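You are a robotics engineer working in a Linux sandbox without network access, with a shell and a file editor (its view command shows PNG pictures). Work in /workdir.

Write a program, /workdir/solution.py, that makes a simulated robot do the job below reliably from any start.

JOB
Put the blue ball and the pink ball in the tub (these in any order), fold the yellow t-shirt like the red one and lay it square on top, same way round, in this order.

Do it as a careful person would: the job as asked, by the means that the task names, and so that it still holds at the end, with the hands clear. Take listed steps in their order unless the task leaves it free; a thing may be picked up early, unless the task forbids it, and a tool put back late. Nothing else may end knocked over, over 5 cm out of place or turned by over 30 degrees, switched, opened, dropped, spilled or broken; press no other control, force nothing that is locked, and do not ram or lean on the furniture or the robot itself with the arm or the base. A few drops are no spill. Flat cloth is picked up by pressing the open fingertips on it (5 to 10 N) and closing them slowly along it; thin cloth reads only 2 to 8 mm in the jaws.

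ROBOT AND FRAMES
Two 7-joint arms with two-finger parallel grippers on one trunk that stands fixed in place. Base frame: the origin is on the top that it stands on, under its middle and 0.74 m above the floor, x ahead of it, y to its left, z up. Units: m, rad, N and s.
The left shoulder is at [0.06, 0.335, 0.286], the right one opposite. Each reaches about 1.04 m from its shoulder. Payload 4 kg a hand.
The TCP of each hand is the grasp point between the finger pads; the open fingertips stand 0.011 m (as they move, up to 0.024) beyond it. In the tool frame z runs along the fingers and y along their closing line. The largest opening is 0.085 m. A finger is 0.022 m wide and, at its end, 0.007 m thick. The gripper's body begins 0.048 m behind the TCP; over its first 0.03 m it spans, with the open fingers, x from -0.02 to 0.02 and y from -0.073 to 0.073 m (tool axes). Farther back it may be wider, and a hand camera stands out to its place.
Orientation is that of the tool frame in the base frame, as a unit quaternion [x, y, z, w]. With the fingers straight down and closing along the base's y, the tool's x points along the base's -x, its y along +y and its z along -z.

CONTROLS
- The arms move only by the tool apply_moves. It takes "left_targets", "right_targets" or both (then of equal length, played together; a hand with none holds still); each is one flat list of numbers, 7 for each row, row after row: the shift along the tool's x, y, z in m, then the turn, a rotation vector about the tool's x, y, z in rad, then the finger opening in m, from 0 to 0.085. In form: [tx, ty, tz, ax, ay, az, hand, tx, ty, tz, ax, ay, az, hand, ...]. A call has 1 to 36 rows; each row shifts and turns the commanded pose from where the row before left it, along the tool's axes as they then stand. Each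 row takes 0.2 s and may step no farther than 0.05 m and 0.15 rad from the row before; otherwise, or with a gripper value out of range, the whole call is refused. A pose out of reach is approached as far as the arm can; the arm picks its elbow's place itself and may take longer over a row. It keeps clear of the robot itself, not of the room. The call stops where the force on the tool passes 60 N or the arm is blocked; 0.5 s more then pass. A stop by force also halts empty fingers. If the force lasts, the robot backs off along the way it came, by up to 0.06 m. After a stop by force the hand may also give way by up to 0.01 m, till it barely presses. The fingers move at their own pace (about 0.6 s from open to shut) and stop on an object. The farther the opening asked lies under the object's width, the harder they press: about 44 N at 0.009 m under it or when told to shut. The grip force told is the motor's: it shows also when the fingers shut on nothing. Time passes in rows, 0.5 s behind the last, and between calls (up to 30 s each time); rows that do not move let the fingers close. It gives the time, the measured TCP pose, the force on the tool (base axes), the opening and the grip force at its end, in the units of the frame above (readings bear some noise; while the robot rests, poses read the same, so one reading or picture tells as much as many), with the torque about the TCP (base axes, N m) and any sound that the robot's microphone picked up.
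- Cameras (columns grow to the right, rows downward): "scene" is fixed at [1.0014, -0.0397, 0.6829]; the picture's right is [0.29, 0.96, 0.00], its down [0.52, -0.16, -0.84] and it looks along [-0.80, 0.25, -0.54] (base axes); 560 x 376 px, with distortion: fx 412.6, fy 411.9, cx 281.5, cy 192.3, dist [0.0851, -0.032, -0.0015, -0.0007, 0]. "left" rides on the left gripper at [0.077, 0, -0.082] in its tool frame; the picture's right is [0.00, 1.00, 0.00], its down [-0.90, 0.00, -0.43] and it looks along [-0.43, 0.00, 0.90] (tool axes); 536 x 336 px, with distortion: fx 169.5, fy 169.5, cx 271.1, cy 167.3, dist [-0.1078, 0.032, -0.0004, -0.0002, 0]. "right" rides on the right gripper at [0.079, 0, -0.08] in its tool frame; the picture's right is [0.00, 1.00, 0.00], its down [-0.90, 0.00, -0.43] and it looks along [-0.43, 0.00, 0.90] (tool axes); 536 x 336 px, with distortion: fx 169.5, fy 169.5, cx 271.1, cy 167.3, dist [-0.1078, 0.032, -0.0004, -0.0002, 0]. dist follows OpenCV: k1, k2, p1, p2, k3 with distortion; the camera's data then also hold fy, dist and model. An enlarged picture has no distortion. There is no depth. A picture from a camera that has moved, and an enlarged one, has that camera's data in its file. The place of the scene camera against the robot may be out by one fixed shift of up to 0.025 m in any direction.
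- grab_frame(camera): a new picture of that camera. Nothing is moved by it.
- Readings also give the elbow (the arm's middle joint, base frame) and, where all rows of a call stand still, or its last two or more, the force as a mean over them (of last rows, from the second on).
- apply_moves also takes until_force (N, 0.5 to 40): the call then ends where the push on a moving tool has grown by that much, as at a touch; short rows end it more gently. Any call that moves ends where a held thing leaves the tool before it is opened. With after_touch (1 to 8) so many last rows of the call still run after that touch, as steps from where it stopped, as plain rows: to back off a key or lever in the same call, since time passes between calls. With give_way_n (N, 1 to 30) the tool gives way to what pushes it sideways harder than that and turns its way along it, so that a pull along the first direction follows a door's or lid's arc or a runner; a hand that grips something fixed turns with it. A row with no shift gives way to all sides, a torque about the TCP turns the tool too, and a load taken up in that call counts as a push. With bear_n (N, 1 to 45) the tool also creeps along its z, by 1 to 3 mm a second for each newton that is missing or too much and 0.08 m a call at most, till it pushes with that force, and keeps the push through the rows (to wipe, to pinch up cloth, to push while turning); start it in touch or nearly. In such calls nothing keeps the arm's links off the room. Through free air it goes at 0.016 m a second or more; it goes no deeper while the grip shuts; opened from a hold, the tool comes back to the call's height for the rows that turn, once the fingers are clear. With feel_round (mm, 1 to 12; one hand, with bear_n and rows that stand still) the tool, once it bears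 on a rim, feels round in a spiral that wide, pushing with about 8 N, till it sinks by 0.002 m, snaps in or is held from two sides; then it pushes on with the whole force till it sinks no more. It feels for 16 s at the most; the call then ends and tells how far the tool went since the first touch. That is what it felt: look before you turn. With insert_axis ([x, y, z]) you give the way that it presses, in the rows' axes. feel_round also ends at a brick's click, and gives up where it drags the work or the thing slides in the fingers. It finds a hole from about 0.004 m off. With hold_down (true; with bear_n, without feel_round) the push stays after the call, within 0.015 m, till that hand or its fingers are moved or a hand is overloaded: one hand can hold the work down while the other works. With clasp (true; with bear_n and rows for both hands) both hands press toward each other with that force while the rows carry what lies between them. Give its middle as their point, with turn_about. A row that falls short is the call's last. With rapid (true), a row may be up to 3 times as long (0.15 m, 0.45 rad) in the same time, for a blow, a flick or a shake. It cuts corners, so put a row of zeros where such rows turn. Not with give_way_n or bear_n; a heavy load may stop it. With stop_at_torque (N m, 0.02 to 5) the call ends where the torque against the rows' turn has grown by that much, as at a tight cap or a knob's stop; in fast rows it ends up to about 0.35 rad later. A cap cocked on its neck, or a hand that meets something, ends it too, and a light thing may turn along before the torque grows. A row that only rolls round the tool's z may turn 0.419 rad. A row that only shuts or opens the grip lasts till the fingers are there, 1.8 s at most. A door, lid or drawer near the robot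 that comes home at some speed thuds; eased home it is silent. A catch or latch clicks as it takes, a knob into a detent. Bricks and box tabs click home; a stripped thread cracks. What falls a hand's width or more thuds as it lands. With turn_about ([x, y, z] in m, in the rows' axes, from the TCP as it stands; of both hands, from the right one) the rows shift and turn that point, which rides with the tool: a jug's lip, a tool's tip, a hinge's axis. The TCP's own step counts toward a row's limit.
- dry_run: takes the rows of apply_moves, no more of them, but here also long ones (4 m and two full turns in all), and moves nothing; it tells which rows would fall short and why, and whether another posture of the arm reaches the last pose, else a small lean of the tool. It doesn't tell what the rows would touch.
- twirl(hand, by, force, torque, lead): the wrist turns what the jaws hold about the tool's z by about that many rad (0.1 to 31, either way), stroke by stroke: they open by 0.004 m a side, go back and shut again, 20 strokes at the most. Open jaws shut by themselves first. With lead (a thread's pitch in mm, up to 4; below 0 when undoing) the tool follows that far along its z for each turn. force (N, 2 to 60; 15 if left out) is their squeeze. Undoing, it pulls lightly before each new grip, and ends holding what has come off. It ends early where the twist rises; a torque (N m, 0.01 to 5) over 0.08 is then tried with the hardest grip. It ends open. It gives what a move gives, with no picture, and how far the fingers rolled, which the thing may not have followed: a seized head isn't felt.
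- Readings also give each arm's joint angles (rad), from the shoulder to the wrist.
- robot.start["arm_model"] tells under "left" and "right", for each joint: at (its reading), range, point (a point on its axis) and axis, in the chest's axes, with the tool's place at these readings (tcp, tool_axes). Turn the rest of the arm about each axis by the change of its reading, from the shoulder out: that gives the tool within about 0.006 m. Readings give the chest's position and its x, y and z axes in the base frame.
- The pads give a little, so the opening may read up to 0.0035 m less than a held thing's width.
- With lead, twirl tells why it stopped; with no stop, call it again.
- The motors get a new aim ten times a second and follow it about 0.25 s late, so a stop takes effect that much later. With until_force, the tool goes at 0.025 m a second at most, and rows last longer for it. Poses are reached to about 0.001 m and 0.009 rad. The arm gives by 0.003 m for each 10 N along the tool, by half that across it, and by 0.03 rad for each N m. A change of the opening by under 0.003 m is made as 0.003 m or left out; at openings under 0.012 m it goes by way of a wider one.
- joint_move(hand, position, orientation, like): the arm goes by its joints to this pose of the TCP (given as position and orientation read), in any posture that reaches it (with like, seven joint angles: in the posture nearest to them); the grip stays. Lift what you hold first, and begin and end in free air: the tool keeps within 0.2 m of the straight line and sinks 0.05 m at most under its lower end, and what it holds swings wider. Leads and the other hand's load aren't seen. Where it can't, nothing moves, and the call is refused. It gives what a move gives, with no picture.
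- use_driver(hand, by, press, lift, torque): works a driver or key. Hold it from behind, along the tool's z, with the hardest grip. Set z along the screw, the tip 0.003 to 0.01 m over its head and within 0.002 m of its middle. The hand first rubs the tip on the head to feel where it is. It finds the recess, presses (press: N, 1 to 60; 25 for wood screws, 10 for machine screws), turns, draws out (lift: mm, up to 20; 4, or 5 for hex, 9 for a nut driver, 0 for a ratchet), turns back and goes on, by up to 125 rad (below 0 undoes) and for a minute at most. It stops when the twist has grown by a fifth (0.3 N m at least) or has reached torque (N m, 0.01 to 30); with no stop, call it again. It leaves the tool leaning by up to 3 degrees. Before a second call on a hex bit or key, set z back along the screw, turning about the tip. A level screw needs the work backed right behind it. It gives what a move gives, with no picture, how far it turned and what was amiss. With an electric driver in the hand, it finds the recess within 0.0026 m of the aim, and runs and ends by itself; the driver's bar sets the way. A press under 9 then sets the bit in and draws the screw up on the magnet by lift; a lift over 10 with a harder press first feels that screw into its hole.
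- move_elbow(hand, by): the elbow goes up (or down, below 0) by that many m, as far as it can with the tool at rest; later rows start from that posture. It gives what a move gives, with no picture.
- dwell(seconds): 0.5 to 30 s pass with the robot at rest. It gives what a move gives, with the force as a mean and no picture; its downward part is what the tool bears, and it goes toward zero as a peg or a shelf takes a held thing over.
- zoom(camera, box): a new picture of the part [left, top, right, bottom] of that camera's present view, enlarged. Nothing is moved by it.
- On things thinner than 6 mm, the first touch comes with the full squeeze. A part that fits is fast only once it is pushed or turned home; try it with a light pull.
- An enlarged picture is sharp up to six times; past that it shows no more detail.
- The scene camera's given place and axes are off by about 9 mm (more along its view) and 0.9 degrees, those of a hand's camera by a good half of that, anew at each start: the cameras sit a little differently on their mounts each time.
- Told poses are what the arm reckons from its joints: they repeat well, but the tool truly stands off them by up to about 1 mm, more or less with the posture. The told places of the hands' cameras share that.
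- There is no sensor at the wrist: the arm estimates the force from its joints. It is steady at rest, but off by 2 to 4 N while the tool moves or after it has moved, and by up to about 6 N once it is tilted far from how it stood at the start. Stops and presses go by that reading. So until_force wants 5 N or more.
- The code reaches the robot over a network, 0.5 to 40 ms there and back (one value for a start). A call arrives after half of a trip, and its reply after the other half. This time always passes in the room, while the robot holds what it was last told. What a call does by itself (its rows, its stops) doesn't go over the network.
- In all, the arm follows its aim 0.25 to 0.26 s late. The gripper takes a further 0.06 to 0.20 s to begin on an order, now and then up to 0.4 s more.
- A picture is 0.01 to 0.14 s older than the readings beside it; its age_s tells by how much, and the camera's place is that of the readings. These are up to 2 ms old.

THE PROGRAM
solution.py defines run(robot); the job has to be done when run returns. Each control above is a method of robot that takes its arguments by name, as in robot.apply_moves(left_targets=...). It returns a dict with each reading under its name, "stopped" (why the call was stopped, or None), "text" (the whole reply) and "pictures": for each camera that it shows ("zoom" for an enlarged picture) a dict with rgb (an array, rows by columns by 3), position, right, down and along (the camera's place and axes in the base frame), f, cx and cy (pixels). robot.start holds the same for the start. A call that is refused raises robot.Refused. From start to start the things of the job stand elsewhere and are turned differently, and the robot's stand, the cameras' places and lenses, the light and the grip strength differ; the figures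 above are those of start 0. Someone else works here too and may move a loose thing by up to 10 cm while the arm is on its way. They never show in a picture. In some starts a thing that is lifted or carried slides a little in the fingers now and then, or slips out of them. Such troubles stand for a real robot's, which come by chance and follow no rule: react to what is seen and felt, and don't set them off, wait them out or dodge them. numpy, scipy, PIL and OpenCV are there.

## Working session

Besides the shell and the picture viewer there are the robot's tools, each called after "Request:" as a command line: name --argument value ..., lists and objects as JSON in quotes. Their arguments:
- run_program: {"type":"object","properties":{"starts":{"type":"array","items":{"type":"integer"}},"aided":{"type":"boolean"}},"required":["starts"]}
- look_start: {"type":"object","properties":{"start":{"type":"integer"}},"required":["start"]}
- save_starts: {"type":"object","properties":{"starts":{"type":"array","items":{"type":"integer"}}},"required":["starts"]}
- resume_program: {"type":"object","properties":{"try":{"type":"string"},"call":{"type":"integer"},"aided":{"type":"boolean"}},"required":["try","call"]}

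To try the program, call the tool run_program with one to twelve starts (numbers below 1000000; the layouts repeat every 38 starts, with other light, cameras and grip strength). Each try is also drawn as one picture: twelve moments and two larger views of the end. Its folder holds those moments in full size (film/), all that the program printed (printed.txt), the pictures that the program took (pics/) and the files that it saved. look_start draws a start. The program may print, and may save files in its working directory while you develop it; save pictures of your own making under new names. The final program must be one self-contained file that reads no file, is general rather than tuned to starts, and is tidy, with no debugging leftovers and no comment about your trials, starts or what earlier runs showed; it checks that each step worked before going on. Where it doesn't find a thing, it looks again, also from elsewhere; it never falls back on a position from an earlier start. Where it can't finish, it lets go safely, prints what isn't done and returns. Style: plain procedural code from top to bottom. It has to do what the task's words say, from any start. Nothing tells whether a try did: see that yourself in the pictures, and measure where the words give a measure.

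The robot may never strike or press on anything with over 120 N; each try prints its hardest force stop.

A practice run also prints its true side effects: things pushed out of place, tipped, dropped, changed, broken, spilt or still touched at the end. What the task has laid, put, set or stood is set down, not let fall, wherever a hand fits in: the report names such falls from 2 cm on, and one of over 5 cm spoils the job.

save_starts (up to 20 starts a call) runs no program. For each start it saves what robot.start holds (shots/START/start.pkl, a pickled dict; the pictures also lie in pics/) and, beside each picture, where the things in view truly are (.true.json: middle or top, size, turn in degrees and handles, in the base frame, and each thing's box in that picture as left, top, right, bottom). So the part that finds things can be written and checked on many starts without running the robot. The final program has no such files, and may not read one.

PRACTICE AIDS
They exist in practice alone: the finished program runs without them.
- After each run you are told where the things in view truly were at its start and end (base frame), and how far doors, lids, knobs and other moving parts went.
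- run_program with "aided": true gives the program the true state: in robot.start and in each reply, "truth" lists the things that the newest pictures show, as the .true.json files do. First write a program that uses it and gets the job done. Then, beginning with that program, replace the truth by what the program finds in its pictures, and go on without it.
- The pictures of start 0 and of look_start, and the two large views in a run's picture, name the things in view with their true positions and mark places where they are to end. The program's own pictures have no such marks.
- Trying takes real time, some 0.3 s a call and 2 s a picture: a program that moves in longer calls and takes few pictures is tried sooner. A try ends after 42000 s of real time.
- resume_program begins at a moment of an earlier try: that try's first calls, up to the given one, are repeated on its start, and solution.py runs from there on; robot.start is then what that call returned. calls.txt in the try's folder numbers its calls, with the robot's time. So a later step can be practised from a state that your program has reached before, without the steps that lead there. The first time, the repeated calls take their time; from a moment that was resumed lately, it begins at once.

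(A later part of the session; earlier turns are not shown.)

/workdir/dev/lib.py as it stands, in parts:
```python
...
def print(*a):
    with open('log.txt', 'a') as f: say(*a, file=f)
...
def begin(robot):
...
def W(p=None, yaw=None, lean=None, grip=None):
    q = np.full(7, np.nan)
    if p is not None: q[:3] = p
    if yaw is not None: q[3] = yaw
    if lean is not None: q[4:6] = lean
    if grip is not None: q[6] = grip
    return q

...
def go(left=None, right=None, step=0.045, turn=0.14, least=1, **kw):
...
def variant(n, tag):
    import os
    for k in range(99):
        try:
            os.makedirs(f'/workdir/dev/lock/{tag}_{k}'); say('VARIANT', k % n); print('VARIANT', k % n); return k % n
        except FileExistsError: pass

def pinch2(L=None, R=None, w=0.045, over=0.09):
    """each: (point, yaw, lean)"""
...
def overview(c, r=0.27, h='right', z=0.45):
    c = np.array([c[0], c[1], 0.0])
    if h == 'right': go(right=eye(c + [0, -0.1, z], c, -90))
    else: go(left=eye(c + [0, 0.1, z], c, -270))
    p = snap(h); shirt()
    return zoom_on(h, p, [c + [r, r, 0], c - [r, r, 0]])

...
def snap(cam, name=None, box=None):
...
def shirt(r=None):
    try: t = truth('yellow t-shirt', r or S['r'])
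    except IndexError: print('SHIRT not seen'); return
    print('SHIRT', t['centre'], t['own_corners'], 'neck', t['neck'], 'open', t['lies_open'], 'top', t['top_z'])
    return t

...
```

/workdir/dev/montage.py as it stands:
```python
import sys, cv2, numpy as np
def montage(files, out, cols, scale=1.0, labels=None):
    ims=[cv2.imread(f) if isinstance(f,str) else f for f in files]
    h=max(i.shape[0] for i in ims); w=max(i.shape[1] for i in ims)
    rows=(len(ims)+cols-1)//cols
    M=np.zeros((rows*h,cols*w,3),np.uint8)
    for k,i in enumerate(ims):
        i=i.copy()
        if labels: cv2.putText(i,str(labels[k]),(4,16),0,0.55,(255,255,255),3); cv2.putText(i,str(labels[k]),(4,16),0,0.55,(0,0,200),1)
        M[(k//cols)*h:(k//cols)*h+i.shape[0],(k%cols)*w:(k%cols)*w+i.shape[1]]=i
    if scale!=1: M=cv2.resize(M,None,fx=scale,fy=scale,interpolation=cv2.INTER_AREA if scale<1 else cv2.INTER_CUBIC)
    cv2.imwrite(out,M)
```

```bash
cd /workdir; ls; ls dev runs; cat dev/lib.py; echo ------; sed -n '/^def run/,$p' solution.py
```

```text
dev
pics
runs
shots
solution.py
start0
view
dev:
edges.py
kin.py
lib.py
lock
mk.sh
montage.py
show.py
showm.py
top.py
tri.py

runs:
003_start0
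004_start0
005_start0
005_start1
005_start13
005_start4
006_start0
006_start114
006_start38
006_start76
007_start0
007_start1
007_start13
007_start14
007_start17
007_start18
007_start25
007_start4
008_start25
009_start25
import numpy as np, cv2, time, pickle
say = print
def print(*a):
    with open('log.txt', 'a') as f: say(*a, file=f)
from scipy.spatial.transform import Rotation as Rot

S = {}
HANDS = ('left', 'right')
DOWN = np.diag([-1.0, 1.0, -1.0])

def turn_of(q):
    return Rot.from_rotvec([q[5], -q[4], 0], degrees=True).as_matrix() @ Rot.from_euler('z', q[3], degrees=True).as_matrix() @ DOWN

def measured(r, h, near):
    R = Rot.from_quat(r[h + '_orientation']).as_matrix()
    d = R[:, 2]; n = np.hypot(d[0], d[1])
    lean = d[:2] / max(n, 1e-9) * np.degrees(np.arctan2(n, -d[2]))
    Y = Rot.from_rotvec([lean[1], -lean[0], 0], degrees=True).as_matrix().T @ R @ DOWN
    yaw = np.degrees(np.arctan2(Y[1, 0], Y[0, 0]))
    return np.array([*r[h + '_position'], near + (yaw - near + 180) % 360 - 180, *lean])

def begin(robot):
    S['robot'] = robot; r = S['r'] = robot.start
    for h in HANDS:
        w = r[h + '_grip_width']
        q = r[h + '_joint angles']; p = r[h + '_position']
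        az = np.degrees(np.arctan2(p[1] - (0.335 if h == 'left' else -0.335), p[0] - 0.06))
        near = az - 180 + np.degrees(q[6]) * (-1 if h == 'left' else 1)
        S[h] = np.r_[measured(r, h, near), 0.085 if w > 0.08 else 0.0 if w < 0.015 else w]

def W(p=None, yaw=None, lean=None, grip=None):
    q = np.full(7, np.nan)
    if p is not None: q[:3] = p
    if yaw is not None: q[3] = yaw
    if lean is not None: q[4:6] = lean
    if grip is not None: q[6] = grip
    return q

def plan(ways, step, turn, least):
    m = len(next(iter(ways.values())))
    steps = step if isinstance(step, list) else [step] * m
    counts = list(least) if isinstance(least, list) else [least] * m
    full = {}
    for h, way in ways.items():
        full[h] = [S[h]]
        for i, q in enumerate(way):
            q = np.where(np.isnan(q), full[h][-1], q); d = q - full[h][-1]
            full[h].append(q)
            ang = max(Rot.from_matrix(turn_of(q - d * u).T @ turn_of(q - d * (u + 0.05))).magnitude() * 20 for u in (0, 0.3, 0.6, 0.95))
            counts[i] = max(counts[i], int(np.ceil(np.linalg.norm(d[:3]) / steps[i] - 1e-6)), int(np.ceil(ang / turn - 1e-6)))
    poses = {h: np.array([f[0]] + [f[i] + (f[i + 1] - f[i]) * k / n for i, n in enumerate(counts) for k in range(1, n + 1)]) for h, f in full.items()}
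    return poses

def rows_of(poses):
    out = []
    for a, b in zip(poses[:-1], poses[1:]):
        R = turn_of(a)
        out += [*(R.T @ (b[:3] - a[:3])), *Rot.from_matrix(R.T @ turn_of(b)).as_rotvec(), np.clip(b[6], 0, 0.085)]
    return [float(v) for v in out]

def go(left=None, right=None, step=0.045, turn=0.14, least=1, **kw):
    ways = {h: (w if isinstance(w, list) else [w]) for h, w in (('left', left), ('right', right)) if w is not None}
    poses = plan(ways, step, turn, least)
    n = len(next(iter(poses.values()))) - 1
    for a in range(0, n, 36):
        t0 = time.time()
        r = S['r'] = S['robot'].apply_moves(**{h + '_targets': rows_of(P[a:a + 37]) for h, P in poses.items()}, **kw)
        short = False
        for h, P in poses.items():
            S[h] = P[a:a + 37][-1].copy()
            m = measured(r, h, S[h][3])
            if r['stopped'] or np.linalg.norm(m[:3] - S[h][:3]) > 0.008:
                short = True; S[h][:6] = m
        print(f"[t={r['time']:.1f} n={n} real {time.time()-t0:.0f}s]", *(f"{h} {r[h+'_position']} err={np.round(np.array(r[h+'_position'])-poses[h][a:a + 37][-1][:3],4).tolist()} w={r[h+'_grip_width']} F={r[h+'_wrist_force']}" for h in poses), r['stopped'] or '')
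        extra = [l for l in r['text'].split('\n') if not l.startswith(('time', 'left_', 'right_', 'chest', 'left joints', 'right joints'))]
        if extra: print('   ', extra)
        if short: print('   SHORT'); return False
    return True

def variant(n, tag):
    import os
    for k in range(99):
        try:
            os.makedirs(f'/workdir/dev/lock/{tag}_{k}'); say('VARIANT', k % n); print('VARIANT', k % n); return k % n
        except FileExistsError: pass

def pinch2(L=None, R=None, w=0.045, over=0.09):
    """each: (point, yaw, lean)"""
    ways = {}
    for h, g in (('left', L), ('right', R)):
        if g is None: continue
        p, yaw, lean = g; p = np.array([p[0], p[1], 0.0])
        ways[h] = [W(p + Z(over), yaw, lean, w), W(p + Z(0.05)), W(p + Z(ext(w) + 0.001)), W(p + Z(0.0245), grip=0.0), W()]
    go(**ways, least=[1, 1, 2, 1, 1])

def overview(c, r=0.27, h='right', z=0.45):
    c = np.array([c[0], c[1], 0.0])
    if h == 'right': go(right=eye(c + [0, -0.1, z], c, -90))
    else: go(left=eye(c + [0, 0.1, z], c, -270))
    p = snap(h); shirt()
    return zoom_on(h, p, [c + [r, r, 0], c - [r, r, 0]])

def rest(n):
    r = S['r'] = S['robot'].dwell(seconds=n)

def snap(cam, name=None, box=None):
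    t0 = time.time()
    if box is None:
        S['r'] = S['robot'].grab_frame(camera=cam); pic = S['r']['pictures'][cam]
    else: pic = S['robot'].zoom(camera=cam, box=[int(v) for v in box])['pictures']['zoom']
    if name:
        pickle.dump(pic, open(name + '.pkl', 'wb'))
    return pic

def project(pic, P):
    d = np.asarray(P, float) - np.array(pic['position'])
    z = d @ np.array(pic['along'])
    zz = np.maximum(z, 1e-3)
    x = d @ np.array(pic['right']) / zz; y = d @ np.array(pic['down']) / zz
    k = pic.get('dist')
    if k is not None:
        r2 = np.minimum(x * x + y * y, 25); s = 1 + k[0] * r2 + k[1] * r2 * r2
        x, y = x * s + 2 * k[2] * x * y + k[3] * (r2 + 2 * x * x), y * s + k[2] * (r2 + 2 * y * y) + 2 * k[3] * x * y
    return np.stack([np.where(z > 1e-3, pic['f'] * x + pic['cx'], -1e4), pic.get('fy', pic['f']) * y + pic['cy']], -1)

def rays(pic, uv):
    uv = np.asarray(uv, float).reshape(-1, 2)
    x0 = (uv[:, 0] - pic['cx']) / pic['f']; y0 = (uv[:, 1] - pic['cy']) / pic.get('fy', pic['f'])
    k = pic.get('dist')
    if k is not None:
        for _ in range(30):
            r2 = x * x + y * y; s = 1 + k[0] * r2 + k[1] * r2 * r2
            x, y = 0.5 * x + 0.5 * (x0 - 2 * k[2] * x * y - k[3] * (r2 + 2 * x * x)) / s, 0.5 * y + 0.5 * (y0 - k[2] * (r2 + 2 * y * y) - 2 * k[3] * x * y) / s
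    d = x[:, None] * np.array(pic['right']) + y[:, None] * np.array(pic['down']) + np.array(pic['along'])
    return d / np.linalg.norm(d, axis=1, keepdims=True)

def on_plane(pic, uv, z):
    d = rays(pic, uv); c = np.array(pic['position'])
    return c + d * ((z - c[2]) / d[:, 2])[:, None]

def zoom_on(cam, pic, pts, name=None):
    uv = project(pic, pts); H, W = pic['rgb'].shape[:2]
    lo = np.maximum(uv.min(0), 0); hi = np.minimum(uv.max(0), [W, H])
    return snap(cam, name, [lo[0], lo[1], hi[0], hi[1]])

def truth(name, r=None):
    return [t for t in (r or S['robot'].start)['truth'] if t['name'] == name and 'centre' in t][0]

def eye(cam_pos, target, yaw):
    """pose that puts the camera at cam_pos, looking at target, with the given yaw"""
    d = np.array(target, float) - cam_pos; d /= np.linalg.norm(d)
    from scipy.optimize import least_squares
    l = least_squares(lambda l: turn_of([0, 0, 0, yaw, *l]) @ np.array([-0.43, 0, 0.903]) - d, [0.0, 0.0]).x
    return W(np.array(cam_pos) - turn_of([0, 0, 0, yaw, *l]) @ np.array([0.078, 0, -0.081]), yaw, l)

def pinch(h, p, yaw, w=0.05, lean=(0, 0), over=0.1):
    p = np.array([p[0], p[1], 0.0])
    go(**{h: [W(p + Z(over), yaw, lean, w), W(p + Z(0.05)), W(p + Z(ext(w))), W(p + Z(0.0235), grip=0.0), W()]}, least=[1, 1, 2, 1, 1])

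def shirt(r=None):
    try: t = truth('yellow t-shirt', r or S['r'])
    except IndexError: print('SHIRT not seen'); return
    print('SHIRT', t['centre'], t['own_corners'], 'neck', t['neck'], 'open', t['lies_open'], 'top', t['top_z'])
    return t

def ext(w):
    return 0.024 - 0.057 * (0.9947 - np.sqrt(1 - (w / 0.114 - 0.103) ** 2))

def heap():
    t = truth('yellow t-shirt')
    ref = np.array([[0.327, -0.099], [0.299, -0.085], [0.194, -0.132], [0.349, -0.065], [0.314, -0.146]]) - [0.253, -0.112]
    P = (np.array(t['own_corners'] + [t['neck']]) - t['centre'])[:, :2]
    r = ((P[:, 0] + 1j * P[:, 1]) * (ref[:, 0] - 1j * ref[:, 1])).sum(); r /= abs(r)
    def f(x, y, z=0.0):
        v = (x - 0.253 + 1j * (y + 0.112)) * r
        return np.array([v.real + t['centre'][0], v.imag + t['centre'][1], z])
    return f, np.degrees(np.angle(r))

def Z(z):
    return np.array([0, 0, z])
------
def run(robot):
    begin(robot)
    v = variant(2, 'a')
    if v == 0:
        go(right=W([0.45, -0.2, 0.2], -140, (0, 0)))
        pinch2(L=([0.175, -0.21], -180, (0, -15)), R=([0.452, -0.125], -180, (0, 0)))
        go(left=[W([0.22, -0.15, 0.2]), W([0.40, 0.05, 0.42], -250, (0, 0)), W([0.58, 0.14, 0.44], -270), W()],
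           right=[W([0.50, -0.12, 0.17]), W([0.58, -0.18, 0.38], -250), W([0.58, -0.17, 0.39], -270), W()], least=[1, 1, 1, 4])
        snap('scene'); shirt()
        go(left=[W([0.50, 0.14, 0.12]), W([0.30, 0.14, 0.06]), W([0.06, 0.14, 0.05], None, (-45, 0))],
           right=[W([0.55, -0.17, 0.09]), W([0.38, -0.17, 0.05]), W([0.14, -0.17, 0.05], None, (-35, 0))], step=[0.045, 0.03, 0.03])
        snap('scene'); shirt()
        go(left=[W([0.06, 0.14, 0.03]), W(grip=0.04), W([0.35, 0.3, 0.2], None, (0, 0))], right=[W([0.14, -0.17, 0.03]), W(grip=0.04), W([0.3, -0.25, 0.2], -200, (0, 0))])
        overview([0.28, 0.02])
    else:
        go(right=W([0.45, -0.2, 0.2], -90, (0, 0)))
        pinch2(L=([0.452, 0.15], -90, (0, 0)), R=([0.455, -0.122], -90, (0, 0)))
        go(left=[W([0.42, 0.145, 0.2]), W([0.38, 0.145, 0.45], None, (10, -10)), W([0.42, 0.2, 0.48], -50 - 0, (0, 10)), W()],
           right=[W([0.42, -0.125, 0.2]), W([0.38, -0.125, 0.45], None, (10, 10)), W([0.2, 0.05, 0.48], -140, (0, 35)), W()], least=[1, 1, 1, 3])
        snap('scene'); shirt()
```

```bash
cd /workdir; cat dev/mk.sh dev/show.py dev/showm.py dev/top.py dev/kin.py; ls runs/009_start25 runs/009_start25/pics; cat runs/009_start25/log.txt; cat runs/009_start25/calls.txt
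```

```text
#!/bin/bash
cat /workdir/dev/lib.py - > /workdir/solution.py
import sys,glob,os; sys.path.insert(0,'/workdir/dev')
from montage import *
# show.py RUN [cols] [scale] [from] [to] [pattern]
a=sys.argv[1:]+[None]*6
d=sorted(glob.glob('/workdir/runs/*'))[-1] if a[0] in (None,'-') else glob.glob('/workdir/runs/%s_*'%a[0])[0]
fs=sorted(glob.glob(d+'/pics/*%s*.png'%(a[5] or '')),key=lambda f:int(os.path.basename(f).split('_')[0]))
lo=int(a[3] or 1); hi=int(a[4] or 9999)
fs=[f for f in fs if lo<=int(os.path.basename(f).split('_')[0])<=hi]
montage(fs,'/workdir/view/a.png',int(a[1] or 3),float(a[2] or 1),[os.path.basename(f)[:-4] for f in fs]); print(d,len(fs))
import sys,glob,os; sys.path.insert(0,'/workdir/dev')
from montage import *
# showm.py RUN scale pattern lo hi : one row per try
a=sys.argv[1:]+[None]*6
run=a[0] if a[0] not in (None,'-') else os.path.basename(sorted(glob.glob('/workdir/runs/*'))[-1]).split('_')[0]
rows=[]
for d in sorted(glob.glob('/workdir/runs/%s_*'%run),key=lambda d:int(d.split('start')[-1].split('_')[0])):
    fs=sorted(glob.glob(d+'/pics/*%s*.png'%(a[2] or '').replace('-','')),key=lambda f:int(os.path.basename(f).split('_')[0]))
    fs=[f for f in fs if int(a[3] or 1)<=int(os.path.basename(f).split('_')[0])<=int(a[4] or 9999)]
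    rows.append(fs)
n=max(map(len,rows)); ims=[];L=[]
for fs in rows:
    for k in range(n):
        ims.append(fs[k] if k<len(fs) else np.zeros((10,10,3),np.uint8)); L.append(fs[k].split('/')[-3][4:]+' '+os.path.basename(fs[k])[:-4] if k<len(fs) else '')
montage(ims,'/workdir/view/a.png',int(a[5] or n),float(a[1] or 1),L)
import sys; sys.path.insert(0,'/workdir/dev')
from lib import *
from builtins import print
from montage import *
def topview(pic, x0,x1,y0,y1,res,z=0):
    xs=np.arange(x0,x1,res); ys=np.arange(y0,y1,res)
    X,Y=np.meshgrid(xs,ys,indexing='ij')
    uv=project(pic,np.stack([X,Y,np.full_like(X,z)],-1)).astype(np.float32)
    return cv2.remap(pic['rgb'],uv[...,0],uv[...,1],cv2.INTER_LINEAR)[...,::-1].copy()
def grid(im,x0,x1,y0,y1,res,d=0.1):
    o=im.copy()
    for x in np.arange(np.ceil(x0/d-1e-6)*d,x1,d):
        r=int(round((x-x0)/res)); cv2.line(o,(0,r),(im.shape[1],r),(255,0,0) if abs(x)>1e-6 else (0,0,255),1)
    for y in np.arange(np.ceil(y0/d-1e-6)*d,y1,d):
        r=int(round((y-y0)/res)); cv2.line(o,(r,0),(r,im.shape[0]),(255,0,0) if abs(y)>1e-6 else (0,0,255),1)
    return cv2.addWeighted(o,0.35,im,0.65,0)
import sys; sys.path.insert(0,'/workdir/dev')
from lib import *
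from builtins import print
from scipy.optimize import least_squares
M=pickle.load(open('/workdir/shots/0/start.pkl','rb'))['arm_model']
def fk(h,q):
    m=M[h]; R=np.eye(3); t=np.array([0,0,0.286]); pts=[]
    for i in range(7):
        p=np.array(m['point'][i]); pts.append(R@p+t)
        Ri=Rot.from_rotvec(np.array(m['axis'][i])*(q[i]-m['at'][i])).as_matrix()
        t=t+R@(p-Ri@p); R=R@Ri
    return R@np.array(m['tcp'])+t, R@np.array(m['tool_axes']).T, np.array(pts)
def ik(h,p,R,q0=None):
    m=M[h]; rg=np.array(m['range'])
    q0=np.array(m['at']) if q0 is None else q0
    def f(q):
        P,Q,_=fk(h,q)
        return np.r_[P-p,0.3*Rot.from_matrix(Q.T@R).as_rotvec(),0.002*q[2]]
    s=least_squares(f,np.clip(q0,rg[:,0]+1e-3,rg[:,1]-1e-3),bounds=(rg[:,0],rg[:,1]))
    return s.x,np.linalg.norm(s.fun[:6])
if __name__=='__main__':
    for h in HANDS:
        print(h, np.round(fk(h,np.zeros(7))[2],3), np.round(fk(h,np.zeros(7))[0],3), np.round(fk(h,np.zeros(7))[1],2))
runs/009_start25:
calls.txt
film
film.png
log.txt
pics
printed.txt
solution.py

runs/009_start25/pics:
011_zoom.json
011_zoom.png
015_scene.json
015_scene.png
017_scene.json
017_scene.png
021_right.json
021_right.png
022_zoom.json
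022_zoom.png
[t=26.8 n=15 real 66s] right [0.2068, -0.0014, 0.0273] err=[0.0018, 0.0036, 0.0038] w=0.0035 F=[-0.5, 1.7, 9.8] 
[t=32.1 n=20 real 52s] left [0.5812, 0.2101, 0.4187] err=[0.0012, 0.0001, -0.0013] w=0.0046 F=[-1.2, -1.2, -0.5] right [0.5798, -0.211, 0.4205] err=[-0.0002, -0.001, 0.0005] w=0.0032 F=[-0.5, 0.3, 0.7] 
SHIRT [0.582, 0.007, 0.28] [[0.582, 0.164, 0.086], [0.586, -0.134, 0.075], [0.581, -0.21, 0.404], [0.58, 0.222, 0.393]] neck [0.628, 0.014, 0.31] open 0.21 top 0.419
[t=36.6 n=20 real 61s] left [0.18, 0.2112, 0.0605] err=[0.0, 0.0012, 0.0005] w=0.0046 F=[-0.4, -0.2, -0.1] right [0.181, -0.209, 0.0599] err=[0.001, 0.001, -0.0001] w=0.0032 F=[0.1, -0.2, 0.1] 
SHIRT [0.269, 0.008, 0.01] [[0.47, 0.169, 0.012], [0.474, -0.14, 0.013], [0.172, -0.208, 0.046], [0.164, 0.222, 0.04]] neck [0.252, 0.015, 0.007] open 0.74 top 0.064
[t=39.7 n=7 real 20s] left [0.3005, 0.2998, 0.1986] err=[0.0005, -0.0002, -0.0014] w=0.0399 F=[-0.3, -0.6, -0.6] right [0.3004, -0.2994, 0.2] err=[0.0004, 0.0006, 0.0] w=0.0403 F=[-0.4, 0.8, 1.1] 
[t=42.2 n=6 real 2s] right [0.3314, -0.0743, 0.3405] err=[0.0014, -0.0007, 0.0004] w=0.0403 F=[1.0, 0.3, 0.5] 
SHIRT [0.269, 0.008, 0.005] [[0.47, 0.169, 0.012], [0.474, -0.14, 0.013], [0.178, -0.219, 0.018], [0.147, 0.229, 0.008]] neck [0.252, 0.015, 0.007] open 0.77 top 0.038
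1 5.3 s apply_moves
2 10.9 s apply_moves
3 19.2 s apply_moves
4 22.3 s apply_moves
5 22.3 s grab_frame
6 22.3 s zoom
7 26.8 s apply_moves
8 32.1 s apply_moves
9 32.1 s grab_frame
10 36.6 s apply_moves
11 36.6 s grab_frame
12 39.7 s apply_moves
13 42.2 s apply_moves
14 42.2 s grab_frame
15 42.2 s zoom
```

View /workdir/start0/pics/000_scene.png

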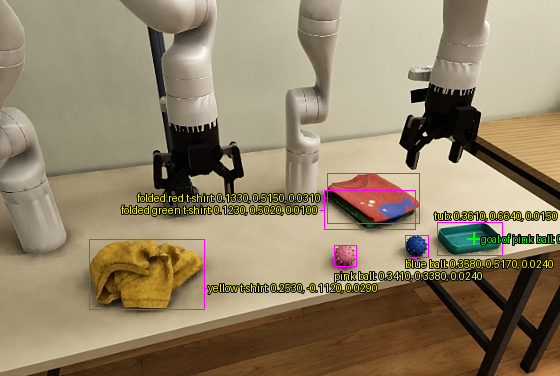

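```bash
cd /workdir; python3 dev/show.py 009 3 1
```

```text
/workdir/runs/009_start25 5
```

View /workdir/view/a.png

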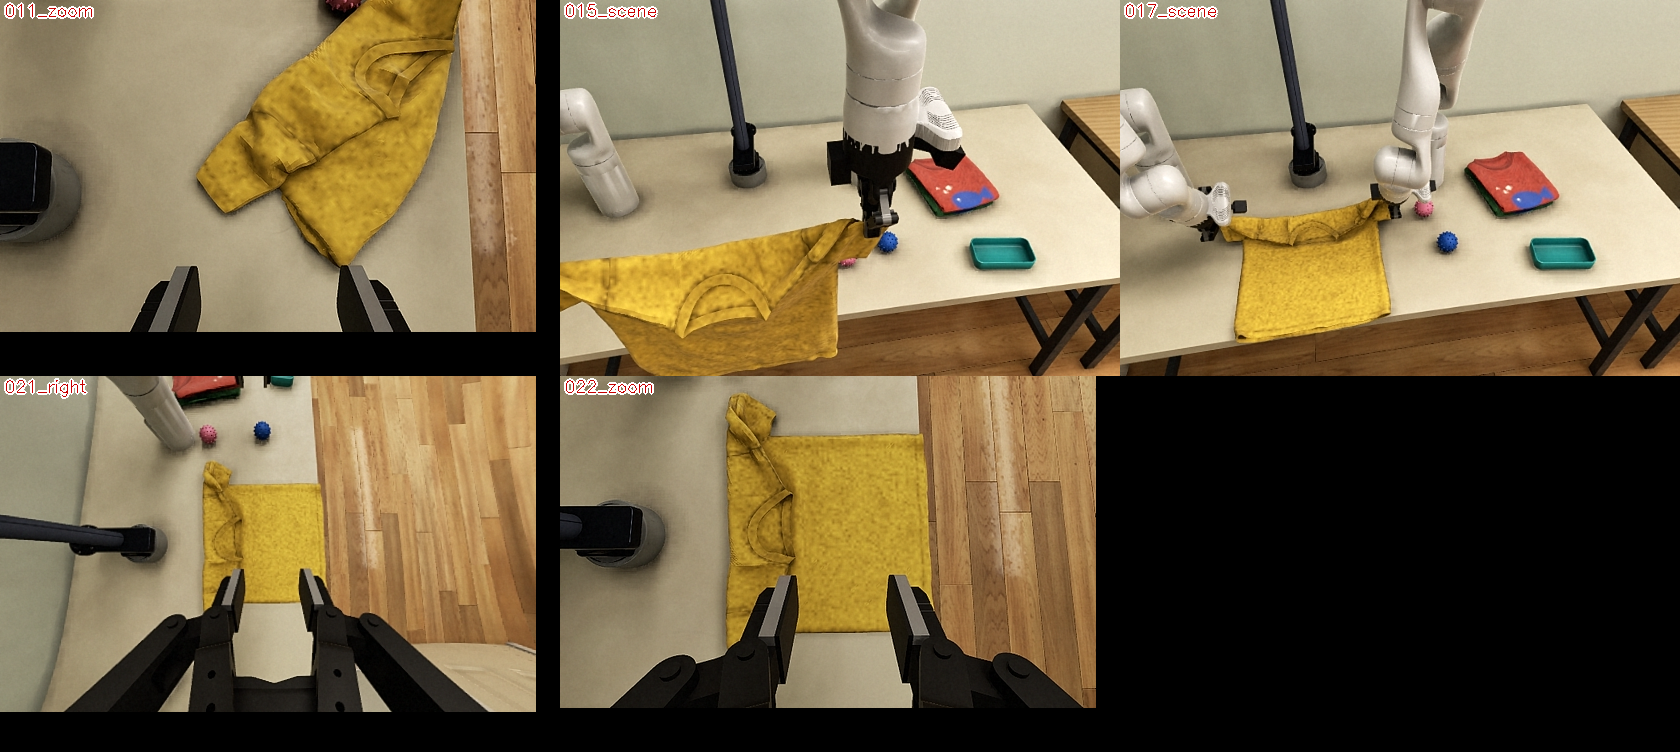

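```bash
cd /workdir; cat > /tmp/body.py <<'EOF'
def run(robot):
    begin(robot)
    v = variant(2, 'a')
    go(right=W([0.45, -0.2, 0.2], -140, (0, 0)))
    pinch2(L=([0.175, -0.21], -180, (0, -15)), R=([0.452, -0.125], -180, (0, 0)))
    d = 0.05 if v == 0 else 0.08
    go(left=[W([0.22, -0.15, 0.2]), W([0.40, 0.05, 0.42], -250, (0, 0)), W([0.58, 0.14, 0.44], -270), W()],
       right=[W([0.50, -0.12, 0.17]), W([0.58, -0.18, 0.38], -250), W([0.58, -0.17, 0.44 - d], -270), W()], least=[1, 1, 1, 4])
    snap('scene'); shirt()
    go(left=[W([0.50, 0.14, 0.12]), W([0.30, 0.14, 0.06]), W([0.06, 0.14, 0.05], None, (-45, 0))],
       right=[W([0.55, -0.17, 0.09]), W([0.30 + d, -0.17, 0.05]), W([0.06 + d, -0.17, 0.05], None, (-35, 0))], step=[0.045, 0.03, 0.03])
    snap('scene'); shirt()
    go(left=[W([0.06, 0.14, 0.03]), W(grip=0.04), W([0.35, 0.3, 0.2], None, (0, 0))], right=[W([0.06 + d, -0.17, 0.03]), W(grip=0.04), W([0.3, -0.25, 0.2], -200, (0, 0))])
    overview([0.28, 0.02])
EOF
bash dev/mk.sh < /tmp/body.py; ls dev/lock
```

```text
006_0
006_1
006_2
006_3
007_0
007_1
007_2
007_3
007_4
007_5
007_6
007_7
```

Request:
resume_program --try "runs/009_start25" --call 15 --aided true

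```text
start 25: the program ran to its end; ended at 70 s after 10 calls; force stops 0; side effects: none; picture: runs/010_start25/film.png
truly, at the start (base frame, m): blue ball middle [0.311, 0.327, 0.024], turned 6.0 degrees; tub top [0.38, 0.583, 0.004], turned 82.0 degrees; pink ball middle [0.336, 0.225, 0.024], turned -5.0 degrees; yellow t-shirt middle [0.276, -0.096, 0.029], its own corners (two of the hem, then the upper outer ends) [[0.345, -0.065, 0.002], [0.314, -0.058, 0.001], [0.224, -0.13, 0.001], [0.357, -0.026, 0.002]], the middle of its top edge [0.344, -0.114, 0.036], 22% lying open; tub middle [0.38, 0.583, 0.015], turned 82.0 degrees; folded red t-shirt middle [0.127, 0.548, 0.031], turned 101.0 degrees; folded green t-shirt middle [0.116, 0.536, 0.01], turned 99.0 degrees
truly, at the end (base frame, m): blue ball middle [0.311, 0.327, 0.024], turned 6.0 degrees; tub top [0.38, 0.583, 0.004], turned 82.0 degrees; pink ball middle [0.155, 0.318, 0.024], turned 172.0 degrees; yellow t-shirt middle [0.225, 0.012, 0.004], its own corners (two of the hem, then the upper outer ends) [[0.359, -0.214, 0.014], [0.054, -0.185, 0.012], [0.023, 0.14, 0.017], [0.475, 0.1, 0.001]], the middle of its top edge [0.238, 0.092, 0.006], 83% lying open; tub middle [0.38, 0.583, 0.015], turned 82.0 degrees; folded red t-shirt middle [0.127, 0.548, 0.031], turned 101.0 degrees; folded green t-shirt middle [0.116, 0.536, 0.01], turned 99.0 degrees
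VARIANT 0
```

```bash
cd /workdir; cat $(ls -d runs/* | tail -1)/log.txt; python3 dev/show.py - 3 1
```

```text
VARIANT 0
[t=45.1 n=8 real 2s] right [0.4479, -0.1993, 0.1996] err=[-0.0021, 0.0007, -0.0004] w=0.0403 F=[-0.2, 0.5, 0.3] 
[t=49.6 n=17 real 32s] left [0.1755, -0.2126, 0.0291] err=[0.0005, -0.0026, 0.0046] w=0.0046 F=[-0.4, -0.9, 9.2] right [0.4507, -0.1236, 0.0265] err=[-0.0013, 0.0014, 0.002] w=0.0049 F=[-0.2, 0.3, 6.0] 
[t=56.4 n=23 real 113s] left [0.5811, 0.1401, 0.4395] err=[0.0011, 0.0001, -0.0005] w=0.0035 F=[-1.8, -2.1, -0.7] right [0.5783, -0.1687, 0.3894] err=[-0.0017, 0.0013, -0.0006] w=0.0046 F=[-0.2, 0.6, 0.3] 
SHIRT [0.584, 0.005, 0.22] [[0.567, -0.22, 0.089], [0.565, -0.19, 0.358], [0.58, 0.143, 0.416], [0.569, 0.086, -0.038]] neck [0.632, 0.069, 0.202] open 0.11 top 0.431
[t=62.6 n=24 real 66s] left [0.0604, 0.14, 0.05] err=[0.0004, 0.0, 0.0] w=0.0035 F=[-0.9, -1.4, 0.1] right [0.1085, -0.1686, 0.0487] err=[-0.0015, 0.0014, -0.0013] w=0.0046 F=[-1.2, 1.3, -0.4] 
SHIRT [0.224, 0.012, 0.008] [[0.359, -0.214, 0.014], [0.08, -0.188, 0.031], [0.045, 0.143, 0.035], [0.475, 0.1, 0.001]] neck [0.237, 0.092, 0.006] open 0.8 top 0.051
[t=66.7 n=12 real 17s] left [0.3501, 0.3001, 0.2001] err=[0.0001, 0.0001, 0.0001] w=0.0413 F=[-1.3, -1.7, -0.7] right [0.2977, -0.2493, 0.1985] err=[-0.0023, 0.0007, -0.0015] w=0.0403 F=[-2.3, -0.6, 1.8] 
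[t=70.3 n=15 real 2s] right [0.2776, -0.0902, 0.3372] err=[-0.0024, 0.0014, -0.001] w=0.0403 F=[-0.4, 1.0, 1.7] 
SHIRT [0.225, 0.012, 0.004] [[0.359, -0.214, 0.014], [0.054, -0.185, 0.012], [0.023, 0.14, 0.017], [0.475, 0.1, 0.001]] neck [0.238, 0.092, 0.006] open 0.83 top 0.05
/workdir/runs/010_start25 5
```

```bash
cd /workdir; ls runs | tail -3; python3 dev/show.py - 3 1
```

```text
008_start25
009_start25
010_start25
/workdir/runs/010_start25 5
```

View /workdir/view/a.png

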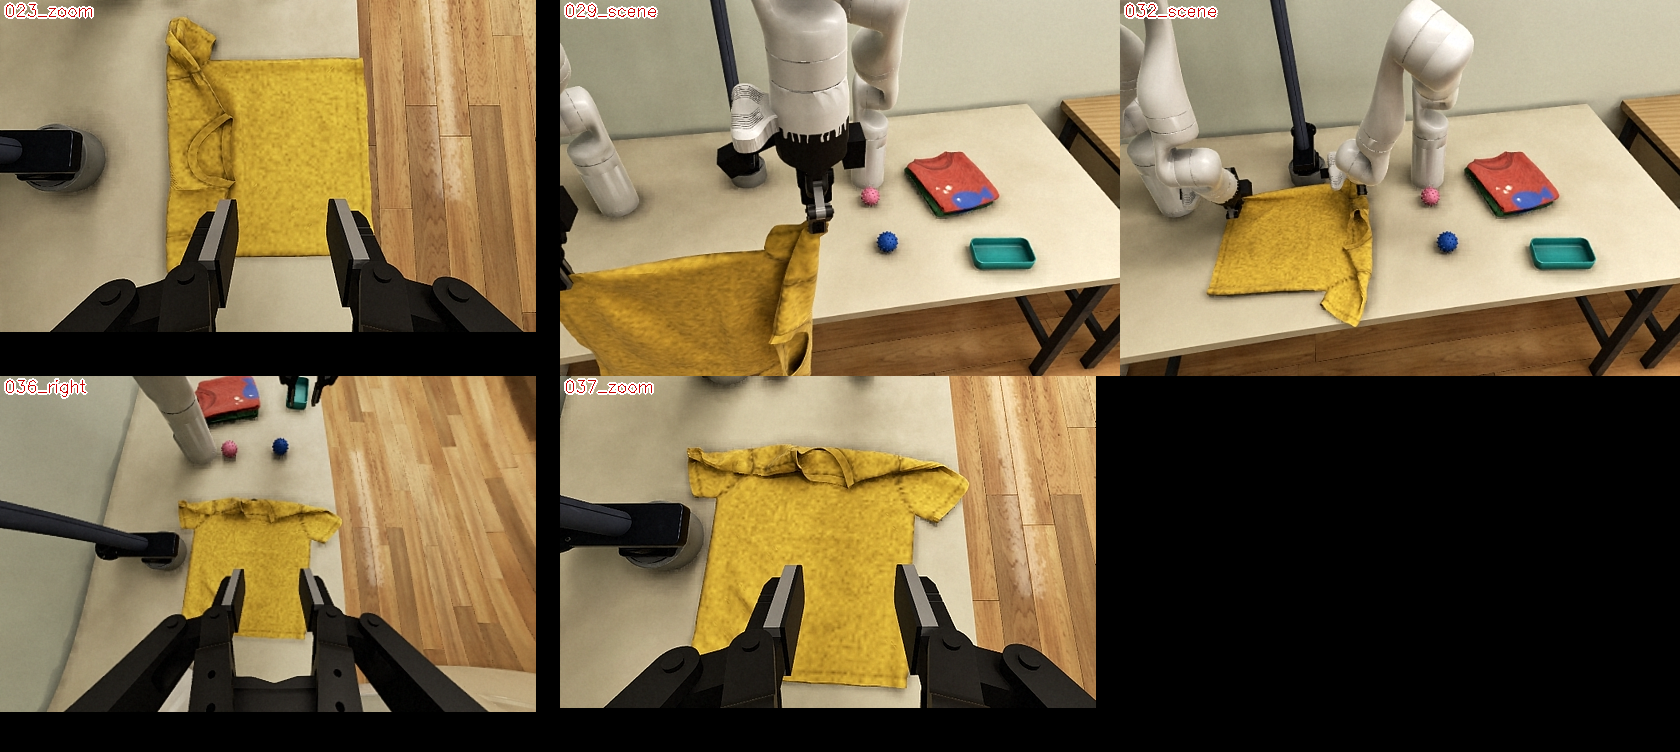

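```bash
cd /workdir; python3 dev/kin.py; python3 -c "
import pickle,numpy as np
s=pickle.load(open('shots/0/start.pkl','rb')); print([k for k in s]); print(s['arm_model']['left']['range'])
for k in range(38):
    s=pickle.load(open('shots/%d/start.pkl'%k,'rb')); m=s['arm_model']
    print(k, np.round(m['left']['point'][1],3), np.round(m['right']['point'][1],3), s['chest position'], s['left_position'], s['right_position'], s['left_joint angles'][6], s['right_joint angles'][6]) if k%4==3 else None
"
```

```text
left [[0.06  0.33  0.158]
 [0.06  0.335 0.286]
 [0.06  0.342 0.496]
 [0.06  0.335 0.707]
 [0.06  0.329 0.915]
 [0.06  0.329 1.021]
 [0.06  0.329 1.189]] [0.06  0.329 1.331] [[-1.  0.  0.]
 [-0. -1. -0.]
 [ 0. -0.  1.]]
right [[ 0.06  -0.33   0.158]
 [ 0.06  -0.335  0.286]
 [ 0.06  -0.342  0.496]
 [ 0.06  -0.335  0.707]
 [ 0.06  -0.329  0.915]
 [ 0.06  -0.329  1.021]
 [ 0.06  -0.329  1.189]] [ 0.06  -0.329  1.331] [[-1.  0. -0.]
 [-0. -1.  0.]
 [-0.  0.  1.]]
['stopped', 'text', 'time', 'left_position', 'left_orientation', 'left_wrist_force', 'left_wrist_torque', 'left_grip_width', 'left_grip_force', 'left_joint angles', 'left_elbow', 'right_position', 'right_orientation', 'right_wrist_force', 'right_wrist_torque', 'right_grip_width', 'right_grip_force', 'right_joint angles', 'right_elbow', 'chest position', 'chest axes', 'pictures', 'arm_model']
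[[-3.05433, 3.05433], [-2.19911, 2.19911], [-3.05433, 3.05433], [0.03491, 2.53073], [-3.05433, 3.05433], [-2.04204, 2.04204], [-3.05433, 3.05433]]
3 [0.055 0.333 0.   ] [ 0.064 -0.333  0.   ] [0.0001, 0.0001, 0.2858] [0.2087, 0.7818, 0.2959] [0.3727, 0.0523, 0.2924] -1.754 2.269
7 [0.06  0.335 0.   ] [ 0.064 -0.333  0.   ] [-0.0001, 0.0002, 0.2858] [0.4425, 0.5104, 0.2924] [0.3706, 0.0644, 0.239] -2.494 2.246
11 [0.057 0.335 0.   ] [ 0.064 -0.334  0.   ] [-0.0001, -0.0, 0.286] [0.408, 0.632, 0.3026] [0.3751, 0.0304, 0.3515] -2.328 2.3
15 [0.059 0.335 0.   ] [ 0.064 -0.333  0.   ] [0.0001, -0.0, 0.2856] [0.446, 0.5705, 0.2988] [0.3709, 0.0632, 0.271] -2.419 2.248
19 [0.064 0.334 0.   ] [ 0.056 -0.333  0.   ] [0.0002, 0.0001, 0.2857] [0.4567, -0.0535, 0.3692] [0.2089, -0.7814, 0.2654] 2.382 -1.723
23 [0.06  0.335 0.   ] [ 0.064 -0.334  0.   ] [-0.0001, 0.0001, 0.2857] [0.4584, 0.4835, 0.3149] [0.3757, 0.0147, 0.3093] -2.574 2.316
27 [0.058 0.335 0.   ] [ 0.064 -0.334  0.   ] [-0.0001, -0.0001, 0.2857] [0.4344, 0.6145, 0.3261] [0.374, 0.0393, 0.2665] -2.353 2.271
31 [0.058 0.335 0.   ] [ 0.064 -0.334  0.   ] [0.0001, 0.0001, 0.2856] [0.4468, 0.6343, 0.2988] [0.3758, 0.0216, 0.2782] -2.335 2.304
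35 [0.063 0.334 0.   ] [ 0.064 -0.334  0.   ] [-0.0, -0.0, 0.2857] [0.408, 0.4486, 0.3215] [0.3761, 0.0071, 0.2682] -2.548 2.328
```

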